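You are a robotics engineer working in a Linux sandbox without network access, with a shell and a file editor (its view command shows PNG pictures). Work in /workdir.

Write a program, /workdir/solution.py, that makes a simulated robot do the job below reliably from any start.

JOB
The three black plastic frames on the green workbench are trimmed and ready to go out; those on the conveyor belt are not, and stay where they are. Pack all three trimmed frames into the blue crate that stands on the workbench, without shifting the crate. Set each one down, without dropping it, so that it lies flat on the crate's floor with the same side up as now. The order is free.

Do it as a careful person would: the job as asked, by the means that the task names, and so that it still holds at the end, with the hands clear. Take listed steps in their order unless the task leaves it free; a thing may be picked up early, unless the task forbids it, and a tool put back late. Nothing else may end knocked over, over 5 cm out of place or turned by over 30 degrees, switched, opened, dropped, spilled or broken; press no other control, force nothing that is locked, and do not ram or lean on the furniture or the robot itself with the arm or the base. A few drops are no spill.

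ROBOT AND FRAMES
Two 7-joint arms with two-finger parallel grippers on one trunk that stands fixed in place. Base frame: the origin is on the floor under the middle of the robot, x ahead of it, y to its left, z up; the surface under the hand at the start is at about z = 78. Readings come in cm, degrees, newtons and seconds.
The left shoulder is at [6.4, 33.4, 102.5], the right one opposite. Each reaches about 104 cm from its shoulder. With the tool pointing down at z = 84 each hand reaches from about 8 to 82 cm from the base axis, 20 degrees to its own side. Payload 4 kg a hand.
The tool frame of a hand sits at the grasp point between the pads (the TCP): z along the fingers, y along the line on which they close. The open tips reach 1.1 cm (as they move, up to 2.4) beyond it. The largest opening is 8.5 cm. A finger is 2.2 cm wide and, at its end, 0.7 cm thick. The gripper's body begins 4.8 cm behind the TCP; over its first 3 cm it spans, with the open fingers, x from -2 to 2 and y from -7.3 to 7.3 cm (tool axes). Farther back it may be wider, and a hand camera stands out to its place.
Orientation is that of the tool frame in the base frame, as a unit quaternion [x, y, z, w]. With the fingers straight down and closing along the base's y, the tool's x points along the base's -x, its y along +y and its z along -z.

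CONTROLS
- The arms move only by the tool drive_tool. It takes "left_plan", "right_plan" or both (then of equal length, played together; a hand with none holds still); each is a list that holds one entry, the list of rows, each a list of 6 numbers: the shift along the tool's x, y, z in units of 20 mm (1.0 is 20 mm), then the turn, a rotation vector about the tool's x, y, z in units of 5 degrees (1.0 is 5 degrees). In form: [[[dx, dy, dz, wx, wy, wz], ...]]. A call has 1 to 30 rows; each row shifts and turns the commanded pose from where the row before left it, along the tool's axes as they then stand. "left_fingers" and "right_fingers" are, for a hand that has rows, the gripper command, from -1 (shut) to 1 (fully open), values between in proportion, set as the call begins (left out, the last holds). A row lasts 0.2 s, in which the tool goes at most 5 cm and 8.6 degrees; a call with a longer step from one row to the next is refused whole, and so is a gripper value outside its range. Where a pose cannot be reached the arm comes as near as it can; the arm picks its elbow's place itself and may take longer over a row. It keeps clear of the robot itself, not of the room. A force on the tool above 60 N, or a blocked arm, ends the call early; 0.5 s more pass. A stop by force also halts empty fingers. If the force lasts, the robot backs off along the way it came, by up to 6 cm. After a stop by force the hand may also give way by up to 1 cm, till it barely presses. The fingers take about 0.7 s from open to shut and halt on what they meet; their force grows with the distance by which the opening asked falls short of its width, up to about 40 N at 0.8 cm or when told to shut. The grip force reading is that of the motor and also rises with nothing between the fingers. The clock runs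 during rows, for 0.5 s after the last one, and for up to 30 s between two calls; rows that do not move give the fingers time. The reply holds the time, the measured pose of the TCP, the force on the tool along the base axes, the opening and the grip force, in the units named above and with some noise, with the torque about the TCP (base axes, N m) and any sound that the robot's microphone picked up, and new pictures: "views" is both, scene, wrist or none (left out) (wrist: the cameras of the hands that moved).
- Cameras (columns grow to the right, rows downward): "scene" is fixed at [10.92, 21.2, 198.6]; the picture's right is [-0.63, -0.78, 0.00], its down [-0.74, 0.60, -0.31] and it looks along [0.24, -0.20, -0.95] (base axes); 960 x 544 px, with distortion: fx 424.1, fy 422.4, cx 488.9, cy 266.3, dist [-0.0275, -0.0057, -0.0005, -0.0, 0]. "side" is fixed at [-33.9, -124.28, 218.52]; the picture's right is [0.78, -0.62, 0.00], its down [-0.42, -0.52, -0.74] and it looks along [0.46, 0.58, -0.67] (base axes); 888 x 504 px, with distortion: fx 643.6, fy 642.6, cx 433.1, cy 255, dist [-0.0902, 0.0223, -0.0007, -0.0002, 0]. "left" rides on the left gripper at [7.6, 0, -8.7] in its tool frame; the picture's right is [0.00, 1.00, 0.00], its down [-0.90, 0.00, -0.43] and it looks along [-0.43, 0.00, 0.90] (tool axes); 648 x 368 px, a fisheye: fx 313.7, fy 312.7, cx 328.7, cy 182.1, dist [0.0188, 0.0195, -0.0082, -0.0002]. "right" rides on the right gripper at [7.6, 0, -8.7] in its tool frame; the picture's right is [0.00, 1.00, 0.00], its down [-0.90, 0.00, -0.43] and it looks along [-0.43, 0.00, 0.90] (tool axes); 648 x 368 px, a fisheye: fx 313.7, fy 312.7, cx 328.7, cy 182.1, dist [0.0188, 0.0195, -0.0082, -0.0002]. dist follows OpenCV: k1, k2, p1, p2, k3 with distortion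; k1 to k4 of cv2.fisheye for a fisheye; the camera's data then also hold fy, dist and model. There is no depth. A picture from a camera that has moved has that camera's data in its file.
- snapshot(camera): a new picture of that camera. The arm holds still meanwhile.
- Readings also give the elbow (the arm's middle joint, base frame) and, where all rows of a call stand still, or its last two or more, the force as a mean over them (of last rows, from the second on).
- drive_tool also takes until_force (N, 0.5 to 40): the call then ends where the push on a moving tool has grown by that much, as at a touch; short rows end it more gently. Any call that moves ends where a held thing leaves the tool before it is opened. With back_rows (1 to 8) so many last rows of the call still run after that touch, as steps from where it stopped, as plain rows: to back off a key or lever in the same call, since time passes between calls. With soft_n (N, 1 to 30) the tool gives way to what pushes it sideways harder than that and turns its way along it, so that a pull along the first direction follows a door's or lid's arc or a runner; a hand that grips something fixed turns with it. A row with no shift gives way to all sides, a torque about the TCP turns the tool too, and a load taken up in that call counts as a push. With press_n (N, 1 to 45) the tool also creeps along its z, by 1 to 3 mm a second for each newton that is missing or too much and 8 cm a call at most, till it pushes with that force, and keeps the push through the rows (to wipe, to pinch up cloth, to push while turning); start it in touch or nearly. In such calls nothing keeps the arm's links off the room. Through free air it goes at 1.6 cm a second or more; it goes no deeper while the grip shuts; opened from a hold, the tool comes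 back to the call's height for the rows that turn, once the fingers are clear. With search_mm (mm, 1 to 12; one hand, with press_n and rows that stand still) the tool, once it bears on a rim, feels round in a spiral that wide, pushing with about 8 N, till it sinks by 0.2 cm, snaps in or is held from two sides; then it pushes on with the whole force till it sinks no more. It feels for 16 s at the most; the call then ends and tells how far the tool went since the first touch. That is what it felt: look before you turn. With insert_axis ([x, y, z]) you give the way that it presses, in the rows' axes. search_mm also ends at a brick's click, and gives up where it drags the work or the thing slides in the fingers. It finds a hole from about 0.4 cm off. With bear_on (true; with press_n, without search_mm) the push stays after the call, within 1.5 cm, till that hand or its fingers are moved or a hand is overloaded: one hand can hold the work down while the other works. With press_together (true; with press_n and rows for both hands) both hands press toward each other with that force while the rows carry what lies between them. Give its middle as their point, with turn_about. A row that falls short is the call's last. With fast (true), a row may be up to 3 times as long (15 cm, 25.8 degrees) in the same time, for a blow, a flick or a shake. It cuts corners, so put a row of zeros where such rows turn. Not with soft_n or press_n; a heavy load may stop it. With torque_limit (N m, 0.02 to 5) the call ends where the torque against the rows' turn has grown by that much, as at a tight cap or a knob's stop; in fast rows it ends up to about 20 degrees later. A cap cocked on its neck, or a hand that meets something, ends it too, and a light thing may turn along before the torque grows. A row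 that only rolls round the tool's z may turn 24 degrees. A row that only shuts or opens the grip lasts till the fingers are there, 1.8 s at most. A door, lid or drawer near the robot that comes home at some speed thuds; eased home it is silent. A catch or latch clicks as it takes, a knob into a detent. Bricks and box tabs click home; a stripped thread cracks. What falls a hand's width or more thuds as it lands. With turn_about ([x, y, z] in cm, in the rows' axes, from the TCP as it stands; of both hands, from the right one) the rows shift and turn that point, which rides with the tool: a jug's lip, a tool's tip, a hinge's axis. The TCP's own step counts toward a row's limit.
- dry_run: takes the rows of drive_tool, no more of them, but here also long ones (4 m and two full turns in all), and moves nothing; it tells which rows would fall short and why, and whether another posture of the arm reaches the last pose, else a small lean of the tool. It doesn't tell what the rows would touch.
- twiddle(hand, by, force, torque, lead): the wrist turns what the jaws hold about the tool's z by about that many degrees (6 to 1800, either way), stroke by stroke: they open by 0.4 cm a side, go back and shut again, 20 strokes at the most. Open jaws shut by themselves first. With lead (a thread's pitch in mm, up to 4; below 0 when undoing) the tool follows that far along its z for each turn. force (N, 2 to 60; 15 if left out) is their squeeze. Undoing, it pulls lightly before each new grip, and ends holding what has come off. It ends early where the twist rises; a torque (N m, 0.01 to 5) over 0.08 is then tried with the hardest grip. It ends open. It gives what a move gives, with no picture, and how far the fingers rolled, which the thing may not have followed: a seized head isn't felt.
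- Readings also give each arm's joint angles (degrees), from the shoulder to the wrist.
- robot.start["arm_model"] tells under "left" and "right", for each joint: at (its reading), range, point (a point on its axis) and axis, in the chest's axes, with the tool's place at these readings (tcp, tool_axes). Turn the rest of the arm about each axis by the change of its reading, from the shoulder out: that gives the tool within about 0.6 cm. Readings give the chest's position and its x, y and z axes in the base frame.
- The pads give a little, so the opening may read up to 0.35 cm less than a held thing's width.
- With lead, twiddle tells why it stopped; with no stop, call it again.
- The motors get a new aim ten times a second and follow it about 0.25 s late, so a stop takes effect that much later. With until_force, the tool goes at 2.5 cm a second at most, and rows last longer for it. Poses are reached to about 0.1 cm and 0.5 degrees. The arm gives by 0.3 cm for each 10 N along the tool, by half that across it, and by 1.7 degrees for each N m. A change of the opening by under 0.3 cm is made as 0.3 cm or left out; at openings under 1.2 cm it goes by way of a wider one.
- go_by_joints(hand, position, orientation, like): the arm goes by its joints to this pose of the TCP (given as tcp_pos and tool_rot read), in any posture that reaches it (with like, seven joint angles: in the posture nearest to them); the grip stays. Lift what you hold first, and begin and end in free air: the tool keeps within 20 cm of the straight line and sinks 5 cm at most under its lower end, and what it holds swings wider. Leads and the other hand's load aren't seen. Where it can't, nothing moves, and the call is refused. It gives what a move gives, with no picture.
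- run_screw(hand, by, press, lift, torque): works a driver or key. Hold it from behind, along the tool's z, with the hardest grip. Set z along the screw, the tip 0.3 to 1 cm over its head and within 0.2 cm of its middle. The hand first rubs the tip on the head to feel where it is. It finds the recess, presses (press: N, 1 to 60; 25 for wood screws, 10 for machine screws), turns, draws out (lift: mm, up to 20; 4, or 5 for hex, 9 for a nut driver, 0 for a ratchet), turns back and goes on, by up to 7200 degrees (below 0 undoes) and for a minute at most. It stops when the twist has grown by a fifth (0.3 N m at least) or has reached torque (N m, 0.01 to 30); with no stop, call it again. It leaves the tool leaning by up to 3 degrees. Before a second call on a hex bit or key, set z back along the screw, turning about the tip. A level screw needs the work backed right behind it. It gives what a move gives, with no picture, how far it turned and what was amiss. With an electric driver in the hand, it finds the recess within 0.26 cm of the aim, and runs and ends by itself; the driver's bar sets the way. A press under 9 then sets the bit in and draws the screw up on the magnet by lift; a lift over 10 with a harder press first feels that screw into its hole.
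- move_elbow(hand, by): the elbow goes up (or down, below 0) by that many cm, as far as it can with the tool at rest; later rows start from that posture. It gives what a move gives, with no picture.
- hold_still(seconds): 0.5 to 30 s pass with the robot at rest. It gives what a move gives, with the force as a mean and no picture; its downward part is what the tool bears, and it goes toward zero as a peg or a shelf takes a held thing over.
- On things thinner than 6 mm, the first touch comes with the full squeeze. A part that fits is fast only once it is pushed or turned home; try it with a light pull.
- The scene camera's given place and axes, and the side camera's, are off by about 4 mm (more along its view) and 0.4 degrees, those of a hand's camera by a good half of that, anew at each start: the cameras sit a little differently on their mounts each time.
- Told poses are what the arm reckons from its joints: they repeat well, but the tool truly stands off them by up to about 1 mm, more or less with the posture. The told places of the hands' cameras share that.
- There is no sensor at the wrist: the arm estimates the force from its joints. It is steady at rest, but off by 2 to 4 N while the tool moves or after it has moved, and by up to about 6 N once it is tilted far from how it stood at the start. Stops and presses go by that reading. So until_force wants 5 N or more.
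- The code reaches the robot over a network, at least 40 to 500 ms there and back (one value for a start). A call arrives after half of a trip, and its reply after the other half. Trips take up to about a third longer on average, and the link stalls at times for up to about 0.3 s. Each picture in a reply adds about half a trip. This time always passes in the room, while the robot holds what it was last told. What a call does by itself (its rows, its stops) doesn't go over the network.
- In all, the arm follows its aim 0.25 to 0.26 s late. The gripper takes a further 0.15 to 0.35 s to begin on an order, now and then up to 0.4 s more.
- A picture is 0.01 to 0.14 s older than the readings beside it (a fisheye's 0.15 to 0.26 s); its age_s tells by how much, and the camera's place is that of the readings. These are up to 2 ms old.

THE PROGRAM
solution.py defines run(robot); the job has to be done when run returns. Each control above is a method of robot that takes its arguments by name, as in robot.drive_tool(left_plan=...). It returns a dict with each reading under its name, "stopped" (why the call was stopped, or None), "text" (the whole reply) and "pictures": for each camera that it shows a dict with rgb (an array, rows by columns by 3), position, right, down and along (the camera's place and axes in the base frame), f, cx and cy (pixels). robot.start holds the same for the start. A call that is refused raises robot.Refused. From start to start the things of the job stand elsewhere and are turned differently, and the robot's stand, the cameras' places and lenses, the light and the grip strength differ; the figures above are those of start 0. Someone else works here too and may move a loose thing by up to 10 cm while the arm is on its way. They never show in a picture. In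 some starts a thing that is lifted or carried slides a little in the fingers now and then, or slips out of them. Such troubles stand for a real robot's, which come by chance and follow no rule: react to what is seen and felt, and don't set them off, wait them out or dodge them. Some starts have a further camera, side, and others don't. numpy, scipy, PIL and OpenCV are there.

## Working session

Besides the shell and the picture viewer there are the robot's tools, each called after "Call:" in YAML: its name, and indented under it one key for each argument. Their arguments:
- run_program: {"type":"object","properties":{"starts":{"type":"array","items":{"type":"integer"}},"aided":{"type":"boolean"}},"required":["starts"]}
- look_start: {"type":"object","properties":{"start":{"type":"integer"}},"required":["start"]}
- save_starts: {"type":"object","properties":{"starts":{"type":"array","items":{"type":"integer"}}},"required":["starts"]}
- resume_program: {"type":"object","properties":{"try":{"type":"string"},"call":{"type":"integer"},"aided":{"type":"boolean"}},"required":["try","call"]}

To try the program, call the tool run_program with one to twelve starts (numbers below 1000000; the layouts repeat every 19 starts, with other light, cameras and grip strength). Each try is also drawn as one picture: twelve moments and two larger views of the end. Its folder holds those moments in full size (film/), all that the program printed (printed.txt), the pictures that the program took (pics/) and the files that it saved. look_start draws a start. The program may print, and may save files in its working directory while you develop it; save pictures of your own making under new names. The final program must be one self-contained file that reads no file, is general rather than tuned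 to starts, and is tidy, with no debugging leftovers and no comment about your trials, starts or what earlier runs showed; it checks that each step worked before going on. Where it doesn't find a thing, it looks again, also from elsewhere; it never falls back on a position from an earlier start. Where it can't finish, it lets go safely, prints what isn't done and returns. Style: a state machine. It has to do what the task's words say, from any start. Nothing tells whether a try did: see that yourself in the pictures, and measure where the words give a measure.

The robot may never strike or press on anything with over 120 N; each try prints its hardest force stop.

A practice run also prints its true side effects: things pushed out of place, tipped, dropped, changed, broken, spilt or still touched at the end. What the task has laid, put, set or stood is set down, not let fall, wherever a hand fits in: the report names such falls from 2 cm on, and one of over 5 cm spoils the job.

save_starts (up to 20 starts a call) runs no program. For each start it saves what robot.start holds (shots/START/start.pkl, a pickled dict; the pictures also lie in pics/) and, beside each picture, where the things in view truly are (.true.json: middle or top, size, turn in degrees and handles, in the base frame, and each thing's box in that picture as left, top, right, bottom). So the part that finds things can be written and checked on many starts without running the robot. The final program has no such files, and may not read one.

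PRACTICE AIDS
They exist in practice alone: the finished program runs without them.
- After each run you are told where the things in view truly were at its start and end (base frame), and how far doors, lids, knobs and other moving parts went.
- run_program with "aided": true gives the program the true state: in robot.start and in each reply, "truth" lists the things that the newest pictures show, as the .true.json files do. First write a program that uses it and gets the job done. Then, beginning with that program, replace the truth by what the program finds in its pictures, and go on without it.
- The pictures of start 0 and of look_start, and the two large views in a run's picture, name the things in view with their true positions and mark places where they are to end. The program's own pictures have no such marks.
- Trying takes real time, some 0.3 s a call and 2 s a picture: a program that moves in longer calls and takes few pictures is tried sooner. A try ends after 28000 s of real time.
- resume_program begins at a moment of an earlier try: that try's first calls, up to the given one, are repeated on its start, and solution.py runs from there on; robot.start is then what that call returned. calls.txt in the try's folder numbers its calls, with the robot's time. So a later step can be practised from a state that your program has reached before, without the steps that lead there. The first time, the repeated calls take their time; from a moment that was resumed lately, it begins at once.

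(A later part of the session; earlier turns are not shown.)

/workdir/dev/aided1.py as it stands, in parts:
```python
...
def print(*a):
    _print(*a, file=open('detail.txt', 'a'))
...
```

```bash
cd /workdir && md5sum solution.py && wc -l solution.py && ls runs | tail -12
```

```text
8542ccb8935eb1cc10c636b7ad199669  solution.py
1057 solution.py
018_start7
018_start8
019_start201
019_start202
019_start203
019_start204
019_start205
019_start206
019_start207
019_start208
019_start209
019_start210
```

Call:
run_program:
  starts: [211,212,213,214,215,216,217,218,219]

```text
start 211: the program ran to its end; ended at 240 s after 120 calls; force stops 0; side effects: none; picture: runs/020_start211/film.png
truly, at the start (base frame, cm): plastic frame middle [56.6, -37.9, 79.8], turned 99.0 degrees; blue crate top [47.0, 5.0, 78.6], turned -90.0 degrees; plastic frame middle [30.0, -44.3, 79.8], turned -51.0 degrees; plastic frame middle [36.9, 45.5, 79.8], turned 168.0 degrees; blue crate middle [47.0, 5.0, 90.5], turned -90.0 degrees; gauge switch middle [76.0, -46.2, 83.3], slid to 0.0 (shut 0.0, open 1.8); black nipper handle middle [36.3, -64.9, 78.5], turned to 20.0 degrees (shut 0.0, open 20.0); sprue nippers middle [32.1, -65.2, 78.5], turned -90.0 degrees
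truly, at the end (base frame, cm): plastic frame middle [44.3, -11.4, 80.4], turned -180.0 degrees; blue crate top [47.0, 5.0, 78.6], turned -90.0 degrees; plastic frame middle [42.9, 5.0, 80.4], turned 0.0 degrees; plastic frame middle [44.1, 21.7, 80.4], turned -180.0 degrees; stretch film roll middle [58.0, 56.0, 90.5], turned -90.0 degrees; black nipper handle middle [36.3, -64.9, 78.5], turned to 20.0 degrees (shut 0.0, open 20.0); sprue nippers middle [32.1, -65.2, 78.5], turned -90.0 degrees
truly, parts that move: gauge switch slides from 0 (shut) to 18 (open) mm: 0 at the start, 0 to 0 on the way, 0 at the end; black nipper handle turns from 0 (shut) to 20 (open) degrees: 20 at the start, 20 to 20 on the way, 20 at the end; emergency stop knob slides from 0 (shut) to 7 (open) mm: 0 at the start, 0 to 0 on the way, 0 at the end; stop button slides from 0 (shut) to 4 (open) mm: -0 at the start, -0 to -0 on the way, -0 at the end; start button slides from 0 (shut) to 4 (open) mm: -0 at the start, -0 to -0 on the way, -0 at the end; direction switch turns from -45 (shut) to 45 (open) degrees: -45 at the start, -45 to -45 on the way, -45 at the end; eye switch turns from -45 (shut) to 45 (open) degrees: -45 at the start, -45 to -45 on the way, -45 at the end; speed dial turns from -130 (shut) to 130 (open) degrees: 0 at the start, 0 to 0 on the way, 0 at the end
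All 3 frames lie flat in the crate.

start 212: the program ran to its end; ended at 263 s after 119 calls; force stops 0; side effects: none; picture: runs/020_start212/film.png
truly, at the start (base frame, cm): plastic frame middle [61.1, -50.3, 79.8], turned 6.0 degrees; blue crate top [52.0, 0.0, 78.6], turned -90.0 degrees; plastic frame middle [37.8, -43.9, 79.8], turned 24.0 degrees; plastic frame middle [35.6, 45.4, 79.8], turned 49.0 degrees; blue crate middle [52.0, 0.0, 90.5], turned -90.0 degrees; black nipper handle middle [41.4, -69.9, 78.5], turned to 20.0 degrees (shut 0.0, open 20.0); gauge switch middle [81.0, -51.2, 83.3], slid to 0.0 (shut 0.0, open 1.8); sprue nippers middle [37.2, -70.2, 78.5], turned -90.0 degrees; emergency stop knob middle [79.8, 37.5, 86.0], slid to 0.0 (shut 0.0, open 0.7); stretch film roll middle [63.0, 51.0, 90.5], turned -90.0 degrees; blue wiping cloth middle [61.5, -77.0, 78.3], its own corners [[55.1, -71.3, 78.1], [55.0, -71.9, 78.3], [55.3, -71.9, 78.4], [55.6, -71.4, 78.6]], 27% lying open
truly, at the end (base frame, cm): plastic frame middle [47.5, -16.1, 80.4], turned 0.0 degrees; blue crate top [52.0, 0.0, 78.6], turned -90.0 degrees; plastic frame middle [47.6, 0.4, 80.4], turned 0.0 degrees; plastic frame middle [47.6, 16.9, 80.4], turned 0.0 degrees; stretch film roll middle [63.0, 51.0, 90.5], turned -90.0 degrees
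truly, parts that move: black nipper handle turns from 0 (shut) to 20 (open) degrees: 20 at the start, 20 to 20 on the way, 20 at the end; gauge switch slides from 0 (shut) to 18 (open) mm: 0 at the start, 0 to 0 on the way, 0 at the end; emergency stop knob slides from 0 (shut) to 7 (open) mm: 0 at the start, 0 to 0 on the way, 0 at the end; stop button slides from 0 (shut) to 4 (open) mm: -0 at the start, -0 to -0 on the way, -0 at the end; start button slides from 0 (shut) to 4 (open) mm: -0 at the start, -0 to -0 on the way, -0 at the end; direction switch turns from -45 (shut) to 45 (open) degrees: -45 at the start, -45 to -45 on the way, -45 at the end; speed dial turns from -130 (shut) to 130 (open) degrees: 0 at the start, 0 to 0 on the way, 0 at the end; eye switch turns from -45 (shut) to 45 (open) degrees: -45 at the start, -45 to -45 on the way, -45 at the end
All 3 frames lie flat in the crate.

start 213: the program ran to its end; ended at 295 s after 134 calls; force stops 0; side effects: none; picture: runs/020_start213/film.png
truly, at the start (base frame, cm): plastic frame middle [65.0, -45.7, 79.8], turned -151.0 degrees; blue crate top [57.0, -5.0, 78.6], turned -90.0 degrees; plastic frame middle [38.6, -54.2, 79.8], turned 120.0 degrees; plastic frame middle [42.2, 39.5, 79.8], turned 89.0 degrees; blue crate middle [57.0, -5.0, 90.5], turned -90.0 degrees; sprue nippers middle [42.2, -75.2, 78.5], turned -90.0 degrees; black nipper handle middle [46.4, -74.9, 78.5], turned to 20.0 degrees (shut 0.0, open 20.0)
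truly, at the end (base frame, cm): plastic frame middle [53.7, -21.4, 80.4], turned 180.0 degrees; blue crate top [57.0, -5.0, 78.6], turned -90.0 degrees; plastic frame middle [53.7, -4.8, 80.4], turned -180.0 degrees; plastic frame middle [52.3, 11.5, 80.4], turned 0.0 degrees; stretch film roll middle [68.0, 46.0, 90.5], turned -90.0 degrees
truly, parts that move: black nipper handle turns from 0 (shut) to 20 (open) degrees: 20 at the start, 20 to 20 on the way, 20 at the end; start button slides from 0 (shut) to 4 (open) mm: -0 at the start, -0 to -0 on the way, -0 at the end; stop button slides from 0 (shut) to 4 (open) mm: -0 at the start, -0 to -0 on the way, -0 at the end; emergency stop knob slides from 0 (shut) to 7 (open) mm: 0 at the start, 0 to 0 on the way, 0 at the end; speed dial turns from -130 (shut) to 130 (open) degrees: 0 at the start, 0 to 0 on the way, 0 at the end; direction switch turns from -45 (shut) to 45 (open) degrees: -45 at the start, -45 to -45 on the way, -45 at the end; eye switch turns from -45 (shut) to 45 (open) degrees: -45 at the start, -45 to -45 on the way, -45 at the end; gauge switch slides from 0 (shut) to 18 (open) mm: 0 at the start, 0 to 0 on the way, 0 at the end
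right hand: the frame has moved
All 3 frames lie flat in the crate.

start 214: the program ran to its end; ended at 268 s after 136 calls; force stops 0; side effects: none; picture: runs/020_start214/film.png
truly, at the start (base frame, cm): plastic frame middle [60.6, -54.3, 79.8], turned 83.0 degrees; blue crate top [57.0, 0.0, 78.6], turned -90.0 degrees; plastic frame middle [43.0, -47.3, 79.8], turned -90.0 degrees; plastic frame middle [48.2, 44.2, 79.8], turned 106.0 degrees; blue crate middle [57.0, 0.0, 90.5], turned -90.0 degrees; black nipper handle middle [46.3, -69.9, 78.5], turned to 20.0 degrees (shut 0.0, open 20.0); sprue nippers middle [42.1, -70.2, 78.5], turned -90.0 degrees; gauge switch middle [86.0, -51.2, 83.3], slid to 0.0 (shut 0.0, open 1.8)
truly, at the end (base frame, cm): plastic frame middle [53.6, -16.5, 80.4], turned -180.0 degrees; blue crate top [57.0, 0.0, 78.6], turned -90.0 degrees; plastic frame middle [52.2, -0.1, 80.4], turned 0.0 degrees; plastic frame middle [52.3, 16.5, 80.4], turned 0.0 degrees; stretch film roll middle [68.0, 51.0, 90.5], turned -90.0 degrees
truly, parts that move: black nipper handle turns from 0 (shut) to 20 (open) degrees: 20 at the start, 20 to 20 on the way, 20 at the end; gauge switch slides from 0 (shut) to 18 (open) mm: 0 at the start, 0 to 0 on the way, 0 at the end; emergency stop knob slides from 0 (shut) to 7 (open) mm: 0 at the start, 0 to 0 on the way, 0 at the end; stop button slides from 0 (shut) to 4 (open) mm: -0 at the start, -0 to -0 on the way, -0 at the end; start button slides from 0 (shut) to 4 (open) mm: -0 at the start, -0 to -0 on the way, -0 at the end; direction switch turns from -45 (shut) to 45 (open) degrees: -45 at the start, -45 to -45 on the way, -45 at the end; speed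 dial turns from -130 (shut) to 130 (open) degrees: 0 at the start, 0 to 0 on the way, 0 at the end; eye switch turns from -45 (shut) to 45 (open) degrees: -45 at the start, -45 to -45 on the way, -45 at the end
right hand: the frame has moved
All 3 frames lie flat in the crate.

start 215: the program ran to its end; ended at 270 s after 137 calls; force stops 0; side effects: none; picture: runs/020_start215/film.png
truly, at the start (base frame, cm): plastic frame middle [63.4, -47.4, 79.8], turned 14.0 degrees; blue crate top [57.0, -5.0, 78.6], turned -90.0 degrees; plastic frame middle [39.6, -50.6, 79.8], turned 95.0 degrees; plastic frame middle [42.7, 43.4, 79.8], turned -93.0 degrees; blue crate middle [57.0, -5.0, 90.5], turned -90.0 degrees; sprue nippers middle [42.2, -75.2, 78.5], turned -90.0 degrees; black nipper handle middle [46.4, -74.9, 78.5], turned to 20.0 degrees (shut 0.0, open 20.0)
truly, at the end (base frame, cm): plastic frame middle [52.4, -21.3, 80.4], turned 0.0 degrees; blue crate top [57.0, -5.0, 78.6], turned -90.0 degrees; plastic frame middle [53.8, -4.8, 80.4], turned -179.0 degrees; plastic frame middle [53.6, 11.6, 80.4], turned 180.0 degrees; stretch film roll middle [68.0, 46.0, 90.5], turned -90.0 degrees
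truly, parts that move: black nipper handle turns from 0 (shut) to 20 (open) degrees: 20 at the start, 20 to 20 on the way, 20 at the end; start button slides from 0 (shut) to 4 (open) mm: -0 at the start, -0 to -0 on the way, -0 at the end; stop button slides from 0 (shut) to 4 (open) mm: -0 at the start, -0 to -0 on the way, -0 at the end; emergency stop knob slides from 0 (shut) to 7 (open) mm: 0 at the start, 0 to 0 on the way, 0 at the end; speed dial turns from -130 (shut) to 130 (open) degrees: 0 at the start, 0 to 0 on the way, 0 at the end; direction switch turns from -45 (shut) to 45 (open) degrees: -45 at the start, -45 to -45 on the way, -45 at the end; eye switch turns from -45 (shut) to 45 (open) degrees: -45 at the start, -45 to -45 on the way, -45 at the end; gauge switch slides from 0 (shut) to 18 (open) mm: 0 at the start, 0 to 0 on the way, 0 at the end
right hand: the frame has moved
All 3 frames lie flat in the crate.

start 216: the program ran to its end; ended at 280 s after 117 calls; force stops 0; side effects: none; picture: runs/020_start216/film.png
truly, at the start (base frame, cm): plastic frame middle [52.9, -41.2, 79.8], turned -78.0 degrees; blue crate top [47.0, 0.0, 78.6], turned -90.0 degrees; plastic frame middle [29.6, -41.9, 79.8], turned -149.0 degrees; plastic frame middle [41.6, 45.5, 79.8], turned -103.0 degrees; blue crate middle [47.0, 0.0, 90.5], turned -90.0 degrees; gauge switch middle [76.0, -51.2, 83.3], slid to 0.0 (shut 0.0, open 1.8); stretch film roll middle [58.0, 51.0, 90.5], turned -90.0 degrees; eye switch middle [82.4, 37.5, 84.8], turned to -45.0 degrees (shut -45.0, open 45.0); black nipper handle middle [36.4, -69.9, 78.5], turned to 20.0 degrees (shut 0.0, open 20.0)
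truly, at the end (base frame, cm): plastic frame middle [42.8, -16.1, 80.4], turned 0.0 degrees; blue crate top [47.0, 0.0, 78.6], turned -90.0 degrees; plastic frame middle [44.1, 0.5, 80.4], turned -180.0 degrees; plastic frame middle [44.2, 16.8, 80.4], turned -180.0 degrees; stretch film roll middle [58.0, 51.0, 90.5], turned -90.0 degrees
truly, parts that move: gauge switch slides from 0 (shut) to 18 (open) mm: 0 at the start, 0 to 0 on the way, 0 at the end; eye switch turns from -45 (shut) to 45 (open) degrees: -45 at the start, -45 to -45 on the way, -45 at the end; black nipper handle turns from 0 (shut) to 20 (open) degrees: 20 at the start, 20 to 20 on the way, 20 at the end; emergency stop knob slides from 0 (shut) to 7 (open) mm: 0 at the start, 0 to 0 on the way, 0 at the end; stop button slides from 0 (shut) to 4 (open) mm: -0 at the start, -0 to -0 on the way, -0 at the end; start button slides from 0 (shut) to 4 (open) mm: -0 at the start, -0 to -0 on the way, -0 at the end; direction switch turns from -45 (shut) to 45 (open) degrees: -45 at the start, -45 to -45 on the way, -45 at the end; speed dial turns from -130 (shut) to 130 (open) degrees: 0 at the start, 0 to 0 on the way, 0 at the end
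All 3 frames lie flat in the crate.

start 217: the program ran to its end; ended at 243 s after 122 calls; force stops 0; side effects: none; picture: runs/020_start217/film.png
truly, at the start (base frame, cm): plastic frame middle [64.8, -62.7, 79.8], turned -101.0 degrees; blue crate top [57.0, -5.0, 78.6], turned -90.0 degrees; plastic frame middle [38.9, -46.6, 79.8], turned 41.0 degrees; plastic frame middle [51.5, 34.7, 79.8], turned 7.0 degrees; blue crate middle [57.0, -5.0, 90.5], turned -90.0 degrees; sprue nippers middle [42.2, -75.2, 78.5], turned -90.0 degrees; black nipper handle middle [46.4, -74.9, 78.5], turned to 20.0 degrees (shut 0.0, open 20.0)
truly, at the end (base frame, cm): plastic frame middle [52.4, -20.9, 80.4], turned 1.0 degrees; blue crate top [57.0, -5.0, 78.6], turned -90.0 degrees; plastic frame middle [52.3, -4.4, 80.4], turned 1.0 degrees; plastic frame middle [52.4, 12.0, 80.4], turned 0.0 degrees; stretch film roll middle [68.0, 46.0, 90.5], turned -90.0 degrees
truly, parts that move: black nipper handle turns from 0 (shut) to 20 (open) degrees: 20 at the start, 20 to 20 on the way, 20 at the end; start button slides from 0 (shut) to 4 (open) mm: -0 at the start, -0 to -0 on the way, -0 at the end; stop button slides from 0 (shut) to 4 (open) mm: -0 at the start, -0 to -0 on the way, -0 at the end; emergency stop knob slides from 0 (shut) to 7 (open) mm: 0 at the start, 0 to 0 on the way, 0 at the end; speed dial turns from -130 (shut) to 130 (open) degrees: 0 at the start, 0 to 0 on the way, 0 at the end; direction switch turns from -45 (shut) to 45 (open) degrees: -45 at the start, -45 to -45 on the way, -45 at the end; eye switch turns from -45 (shut) to 45 (open) degrees: -45 at the start, -45 to -45 on the way, -45 at the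 end; gauge switch slides from 0 (shut) to 18 (open) mm: 0 at the start, 0 to 0 on the way, 0 at the end
All 3 frames lie flat in the crate.

start 218: the program ran to its end; ended at 271 s after 133 calls; force stops 0; side effects: none; picture: runs/020_start218/film.png
truly, at the start (base frame, cm): plastic frame middle [62.5, -42.6, 79.8], turned -118.0 degrees; blue crate top [52.0, 0.0, 78.6], turned -90.0 degrees; plastic frame middle [37.9, -45.3, 79.8], turned 21.0 degrees; plastic frame middle [42.4, 45.4, 79.8], turned 11.0 degrees; blue crate middle [52.0, 0.0, 90.5], turned -90.0 degrees; emergency stop knob middle [79.8, 37.5, 86.0], slid to 0.0 (shut 0.0, open 0.7); stretch film roll middle [63.0, 51.0, 90.5], turned -90.0 degrees; stop button middle [79.5, 45.0, 84.1], slid to -0.0 (shut 0.0, open 0.4)
truly, at the end (base frame, cm): plastic frame middle [48.8, -16.3, 80.4], turned -180.0 degrees; blue crate top [52.0, 0.0, 78.6], turned -90.0 degrees; plastic frame middle [47.5, 0.2, 80.4], turned 0.0 degrees; plastic frame middle [47.4, 16.7, 80.4], turned 1.0 degrees; stretch film roll middle [63.0, 51.0, 90.5], turned -90.0 degrees
truly, parts that move: emergency stop knob slides from 0 (shut) to 7 (open) mm: 0 at the start, 0 to 0 on the way, 0 at the end; stop button slides from 0 (shut) to 4 (open) mm: -0 at the start, -0 to -0 on the way, -0 at the end; start button slides from 0 (shut) to 4 (open) mm: -0 at the start, -0 to -0 on the way, -0 at the end; direction switch turns from -45 (shut) to 45 (open) degrees: -45 at the start, -45 to -45 on the way, -45 at the end; speed dial turns from -130 (shut) to 130 (open) degrees: 0 at the start, 0 to 0 on the way, 0 at the end; eye switch turns from -45 (shut) to 45 (open) degrees: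 -45 at the start, -45 to -45 on the way, -45 at the end; gauge switch slides from 0 (shut) to 18 (open) mm: 0 at the start, 0 to 0 on the way, 0 at the end; black nipper handle turns from 0 (shut) to 20 (open) degrees: 20 at the start, 20 to 20 on the way, 20 at the end
All 3 frames lie flat in the crate.

start 219: the program ran to its end; ended at 287 s after 123 calls; force stops 0; side effects: none; picture: runs/020_start219/film.png
truly, at the start (base frame, cm): plastic frame middle [60.9, -51.6, 79.8], turned -82.0 degrees; blue crate top [52.0, 0.0, 78.6], turned -90.0 degrees; plastic frame middle [38.4, -43.3, 79.8], turned 34.0 degrees; plastic frame middle [38.8, 40.5, 79.8], turned 161.0 degrees; blue crate middle [52.0, 0.0, 90.5], turned -90.0 degrees
truly, at the end (base frame, cm): plastic frame middle [47.4, -16.4, 80.4], turned 0.0 degrees; blue crate top [52.0, 0.0, 78.6], turned -90.0 degrees; plastic frame middle [47.4, 0.0, 80.4], turned 0.0 degrees; plastic frame middle [48.7, 16.7, 80.4], turned -180.0 degrees; stretch film roll middle [63.0, 51.0, 90.5], turned -90.0 degrees
truly, parts that move: emergency stop knob slides from 0 (shut) to 7 (open) mm: 0 at the start, 0 to 0 on the way, 0 at the end; stop button slides from 0 (shut) to 4 (open) mm: -0 at the start, -0 to -0 on the way, -0 at the end; start button slides from 0 (shut) to 4 (open) mm: -0 at the start, -0 to -0 on the way, -0 at the end; direction switch turns from -45 (shut) to 45 (open) degrees: -45 at the start, -45 to -45 on the way, -45 at the end; speed dial turns from -130 (shut) to 130 (open) degrees: 0 at the start, 0 to 0 on the way, 0 at the end; eye switch turns from -45 (shut) to 45 (open) degrees: -45 at the start, -45 to -45 on the way, -45 at the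 end; bench lamp switch turns from -12 (shut) to 12 (open) degrees: 12 at the start, 12 to 12 on the way, 12 at the end; gauge switch slides from 0 (shut) to 18 (open) mm: 0 at the start, 0 to 0 on the way, 0 at the end
All 3 frames lie flat in the crate.
```

View /workdir/runs/020_start213/film.png

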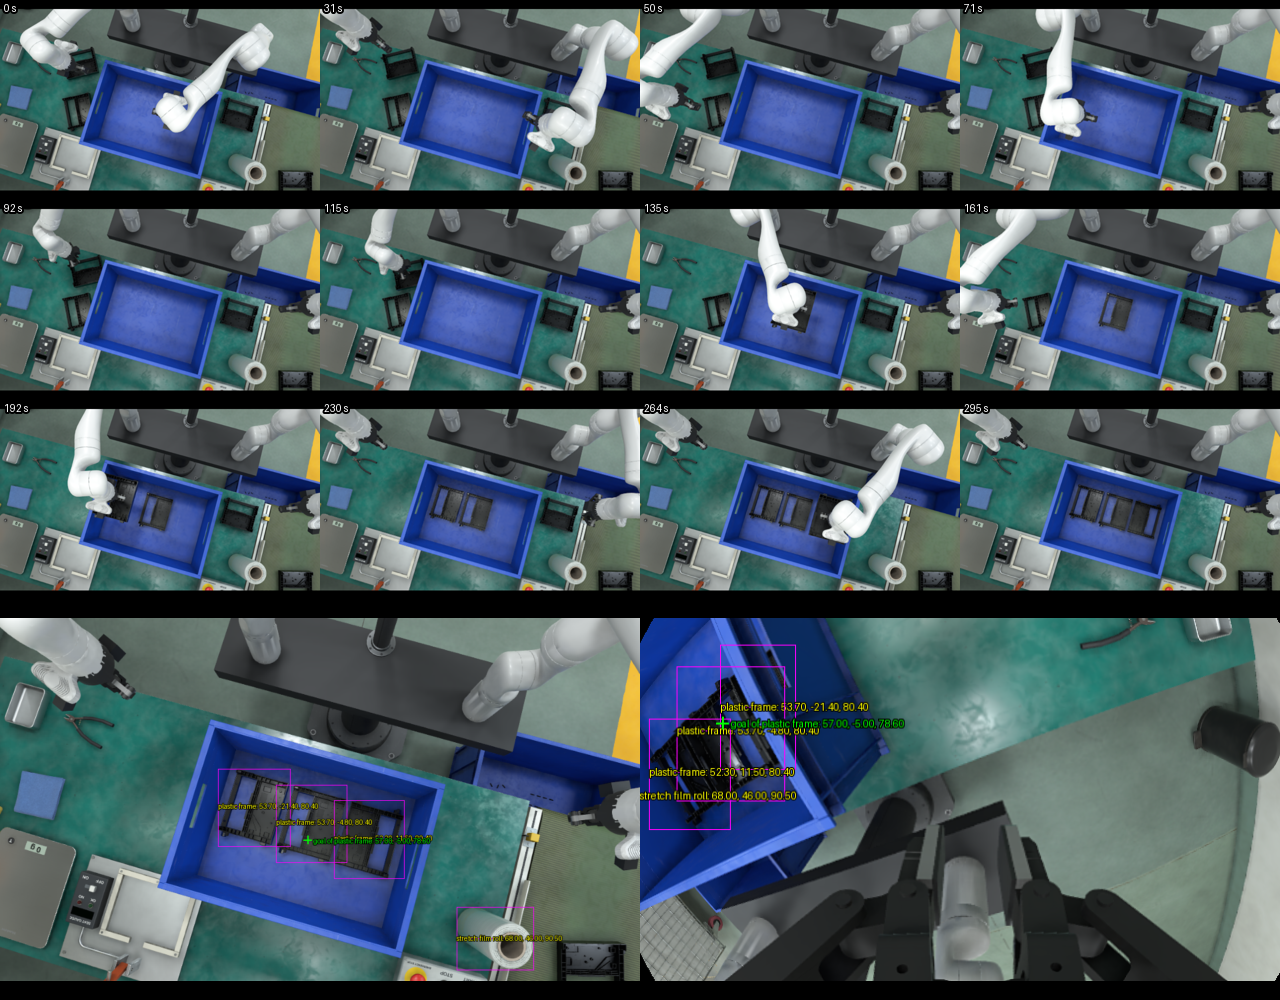

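View /workdir/runs/020_start219/film.png

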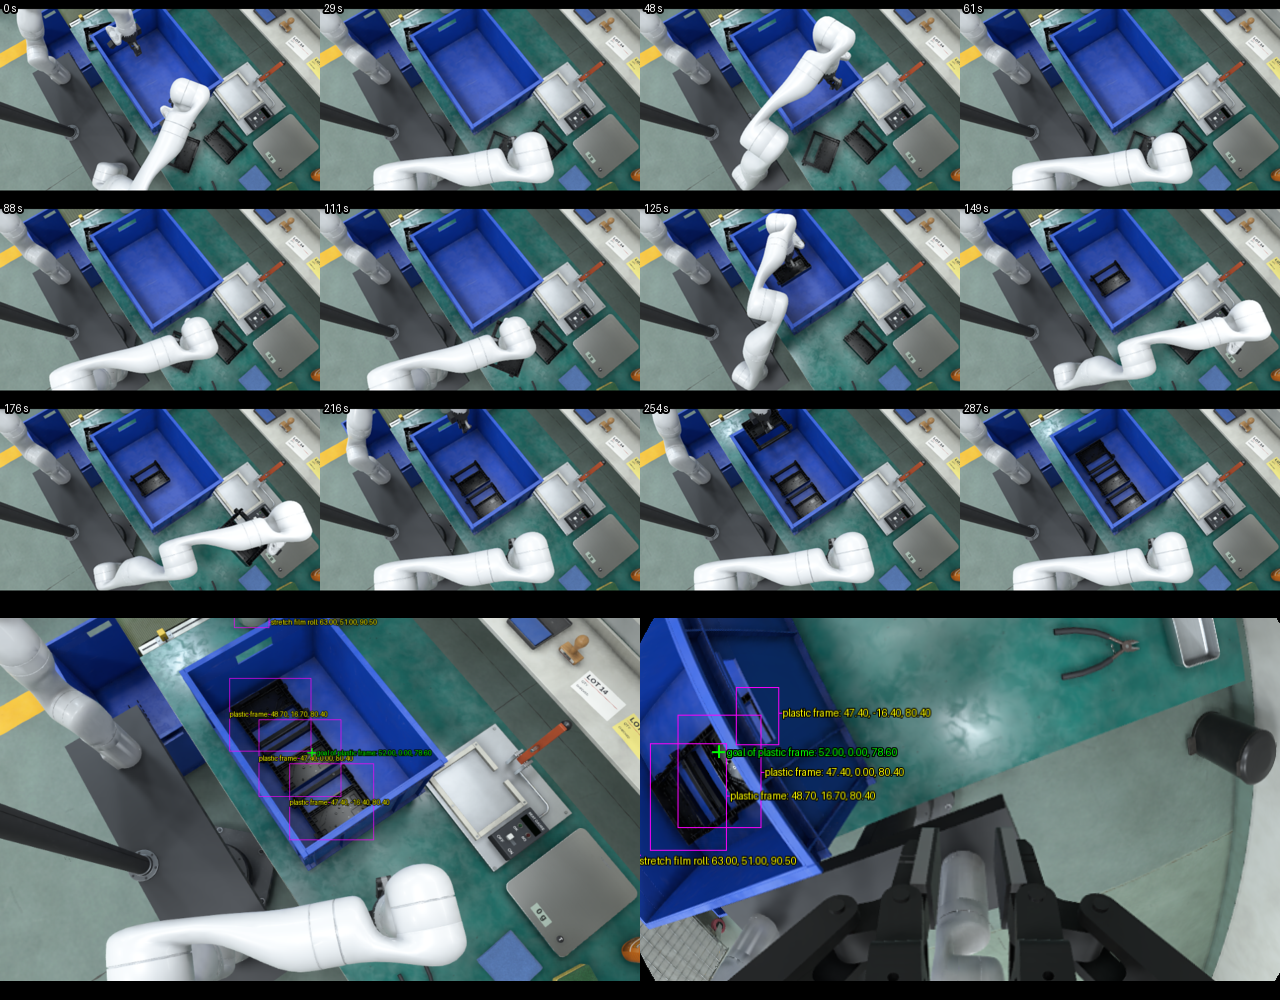

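```bash
cd /workdir && for d in runs/019_* runs/020_*; do echo "$d: $(tr '\n' '|' < $d/printed.txt)"; done; ls runs/020_start213 runs/020_start213/film; md5sum solution.py
```

```text
runs/019_start201: All 3 frames lie flat in the crate.|
runs/019_start202: All 3 frames lie flat in the crate.|
runs/019_start203: right hand: the frame has moved|All 3 frames lie flat in the crate.|
runs/019_start204: All 3 frames lie flat in the crate.|
runs/019_start205: All 3 frames lie flat in the crate.|
runs/019_start206: All 3 frames lie flat in the crate.|
runs/019_start207: All 3 frames lie flat in the crate.|
runs/019_start208: All 3 frames lie flat in the crate.|
runs/019_start209: right hand: the frame has moved|All 3 frames lie flat in the crate.|
runs/019_start210: right hand: the frame has moved|All 3 frames lie flat in the crate.|
runs/020_start211: All 3 frames lie flat in the crate.|
runs/020_start212: All 3 frames lie flat in the crate.|
runs/020_start213: right hand: the frame has moved|All 3 frames lie flat in the crate.|
runs/020_start214: right hand: the frame has moved|All 3 frames lie flat in the crate.|
runs/020_start215: right hand: the frame has moved|All 3 frames lie flat in the crate.|
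runs/020_start216: All 3 frames lie flat in the crate.|
runs/020_start217: All 3 frames lie flat in the crate.|
runs/020_start218: All 3 frames lie flat in the crate.|
runs/020_start219: All 3 frames lie flat in the crate.|
runs/020_start213:
calls.txt
film
film.png
pics
printed.txt
solution.py

runs/020_start213/film:
00_0s.png
01_31s.png
02_50s.png
03_71s.png
04_92s.png
05_115s.png
06_135s.png
07_161s.png
08_192s.png
09_230s.png
10_264s.png
11_295s.png
8542ccb8935eb1cc10c636b7ad199669  solution.py
```

```bash
cd /workdir && f=$(ls shots/*/pics/*scene*.true.json 2>/dev/null | head -1); [ -z "$f" ] && f=$(find shots -name '*.true.json' | head -1); echo $f; python3 - "$f" <<'E'
import json,sys
d=json.load(open(sys.argv[1]))
items=d if isinstance(d,list) else next(v for v in d.values() if isinstance(v,list))
for t in items:
    s=json.dumps(t)
    if 'frame' in s or 'crate' in s: print(s[:300])
E
python3 -m py_compile solution.py && echo compiles; grep -nE "open\(|pickle|truth|imread|imwrite" solution.py
```

```text
shots/0/pics/000_scene.true.json
{"name": "plastic frame", "centre": [65.3, -57.6, 79.8], "size": [19.0, 15.0, 3.6], "yaw": -5.0, "tilt": 0, "foot_top_z": [78.0, 81.6], "box": [535, 84, 603, 148]}
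{"name": "blue crate", "top": [57.0, 0.0, 78.6], "size": [48.0, 32.0], "yaw": -90.0}
{"name": "plastic frame", "centre": [40.8, -42.0, 79.8], "size": [19.0, 15.0, 3.6], "yaw": 158.0, "tilt": 0, "foot_top_z": [78.0, 81.6], "box": [559, 161, 621, 228]}
{"name": "plastic frame", "centre": [37.8, 43.1, 79.8], "size": [19.0, 15.0, 3.6], "yaw": 9.0, "tilt": 0, "foot_top_z": [78.0, 81.6], "box": [319, 332, 399, 420]}
{"name": "blue crate", "centre": [57.0, 0.0, 90.5], "size": [56.0, 40.0, 25.0], "yaw": -90.0, "tilt": 0, "foot_top_z": [78.0, 103.0], "box": [302, 91, 575, 344]}
compiles
```

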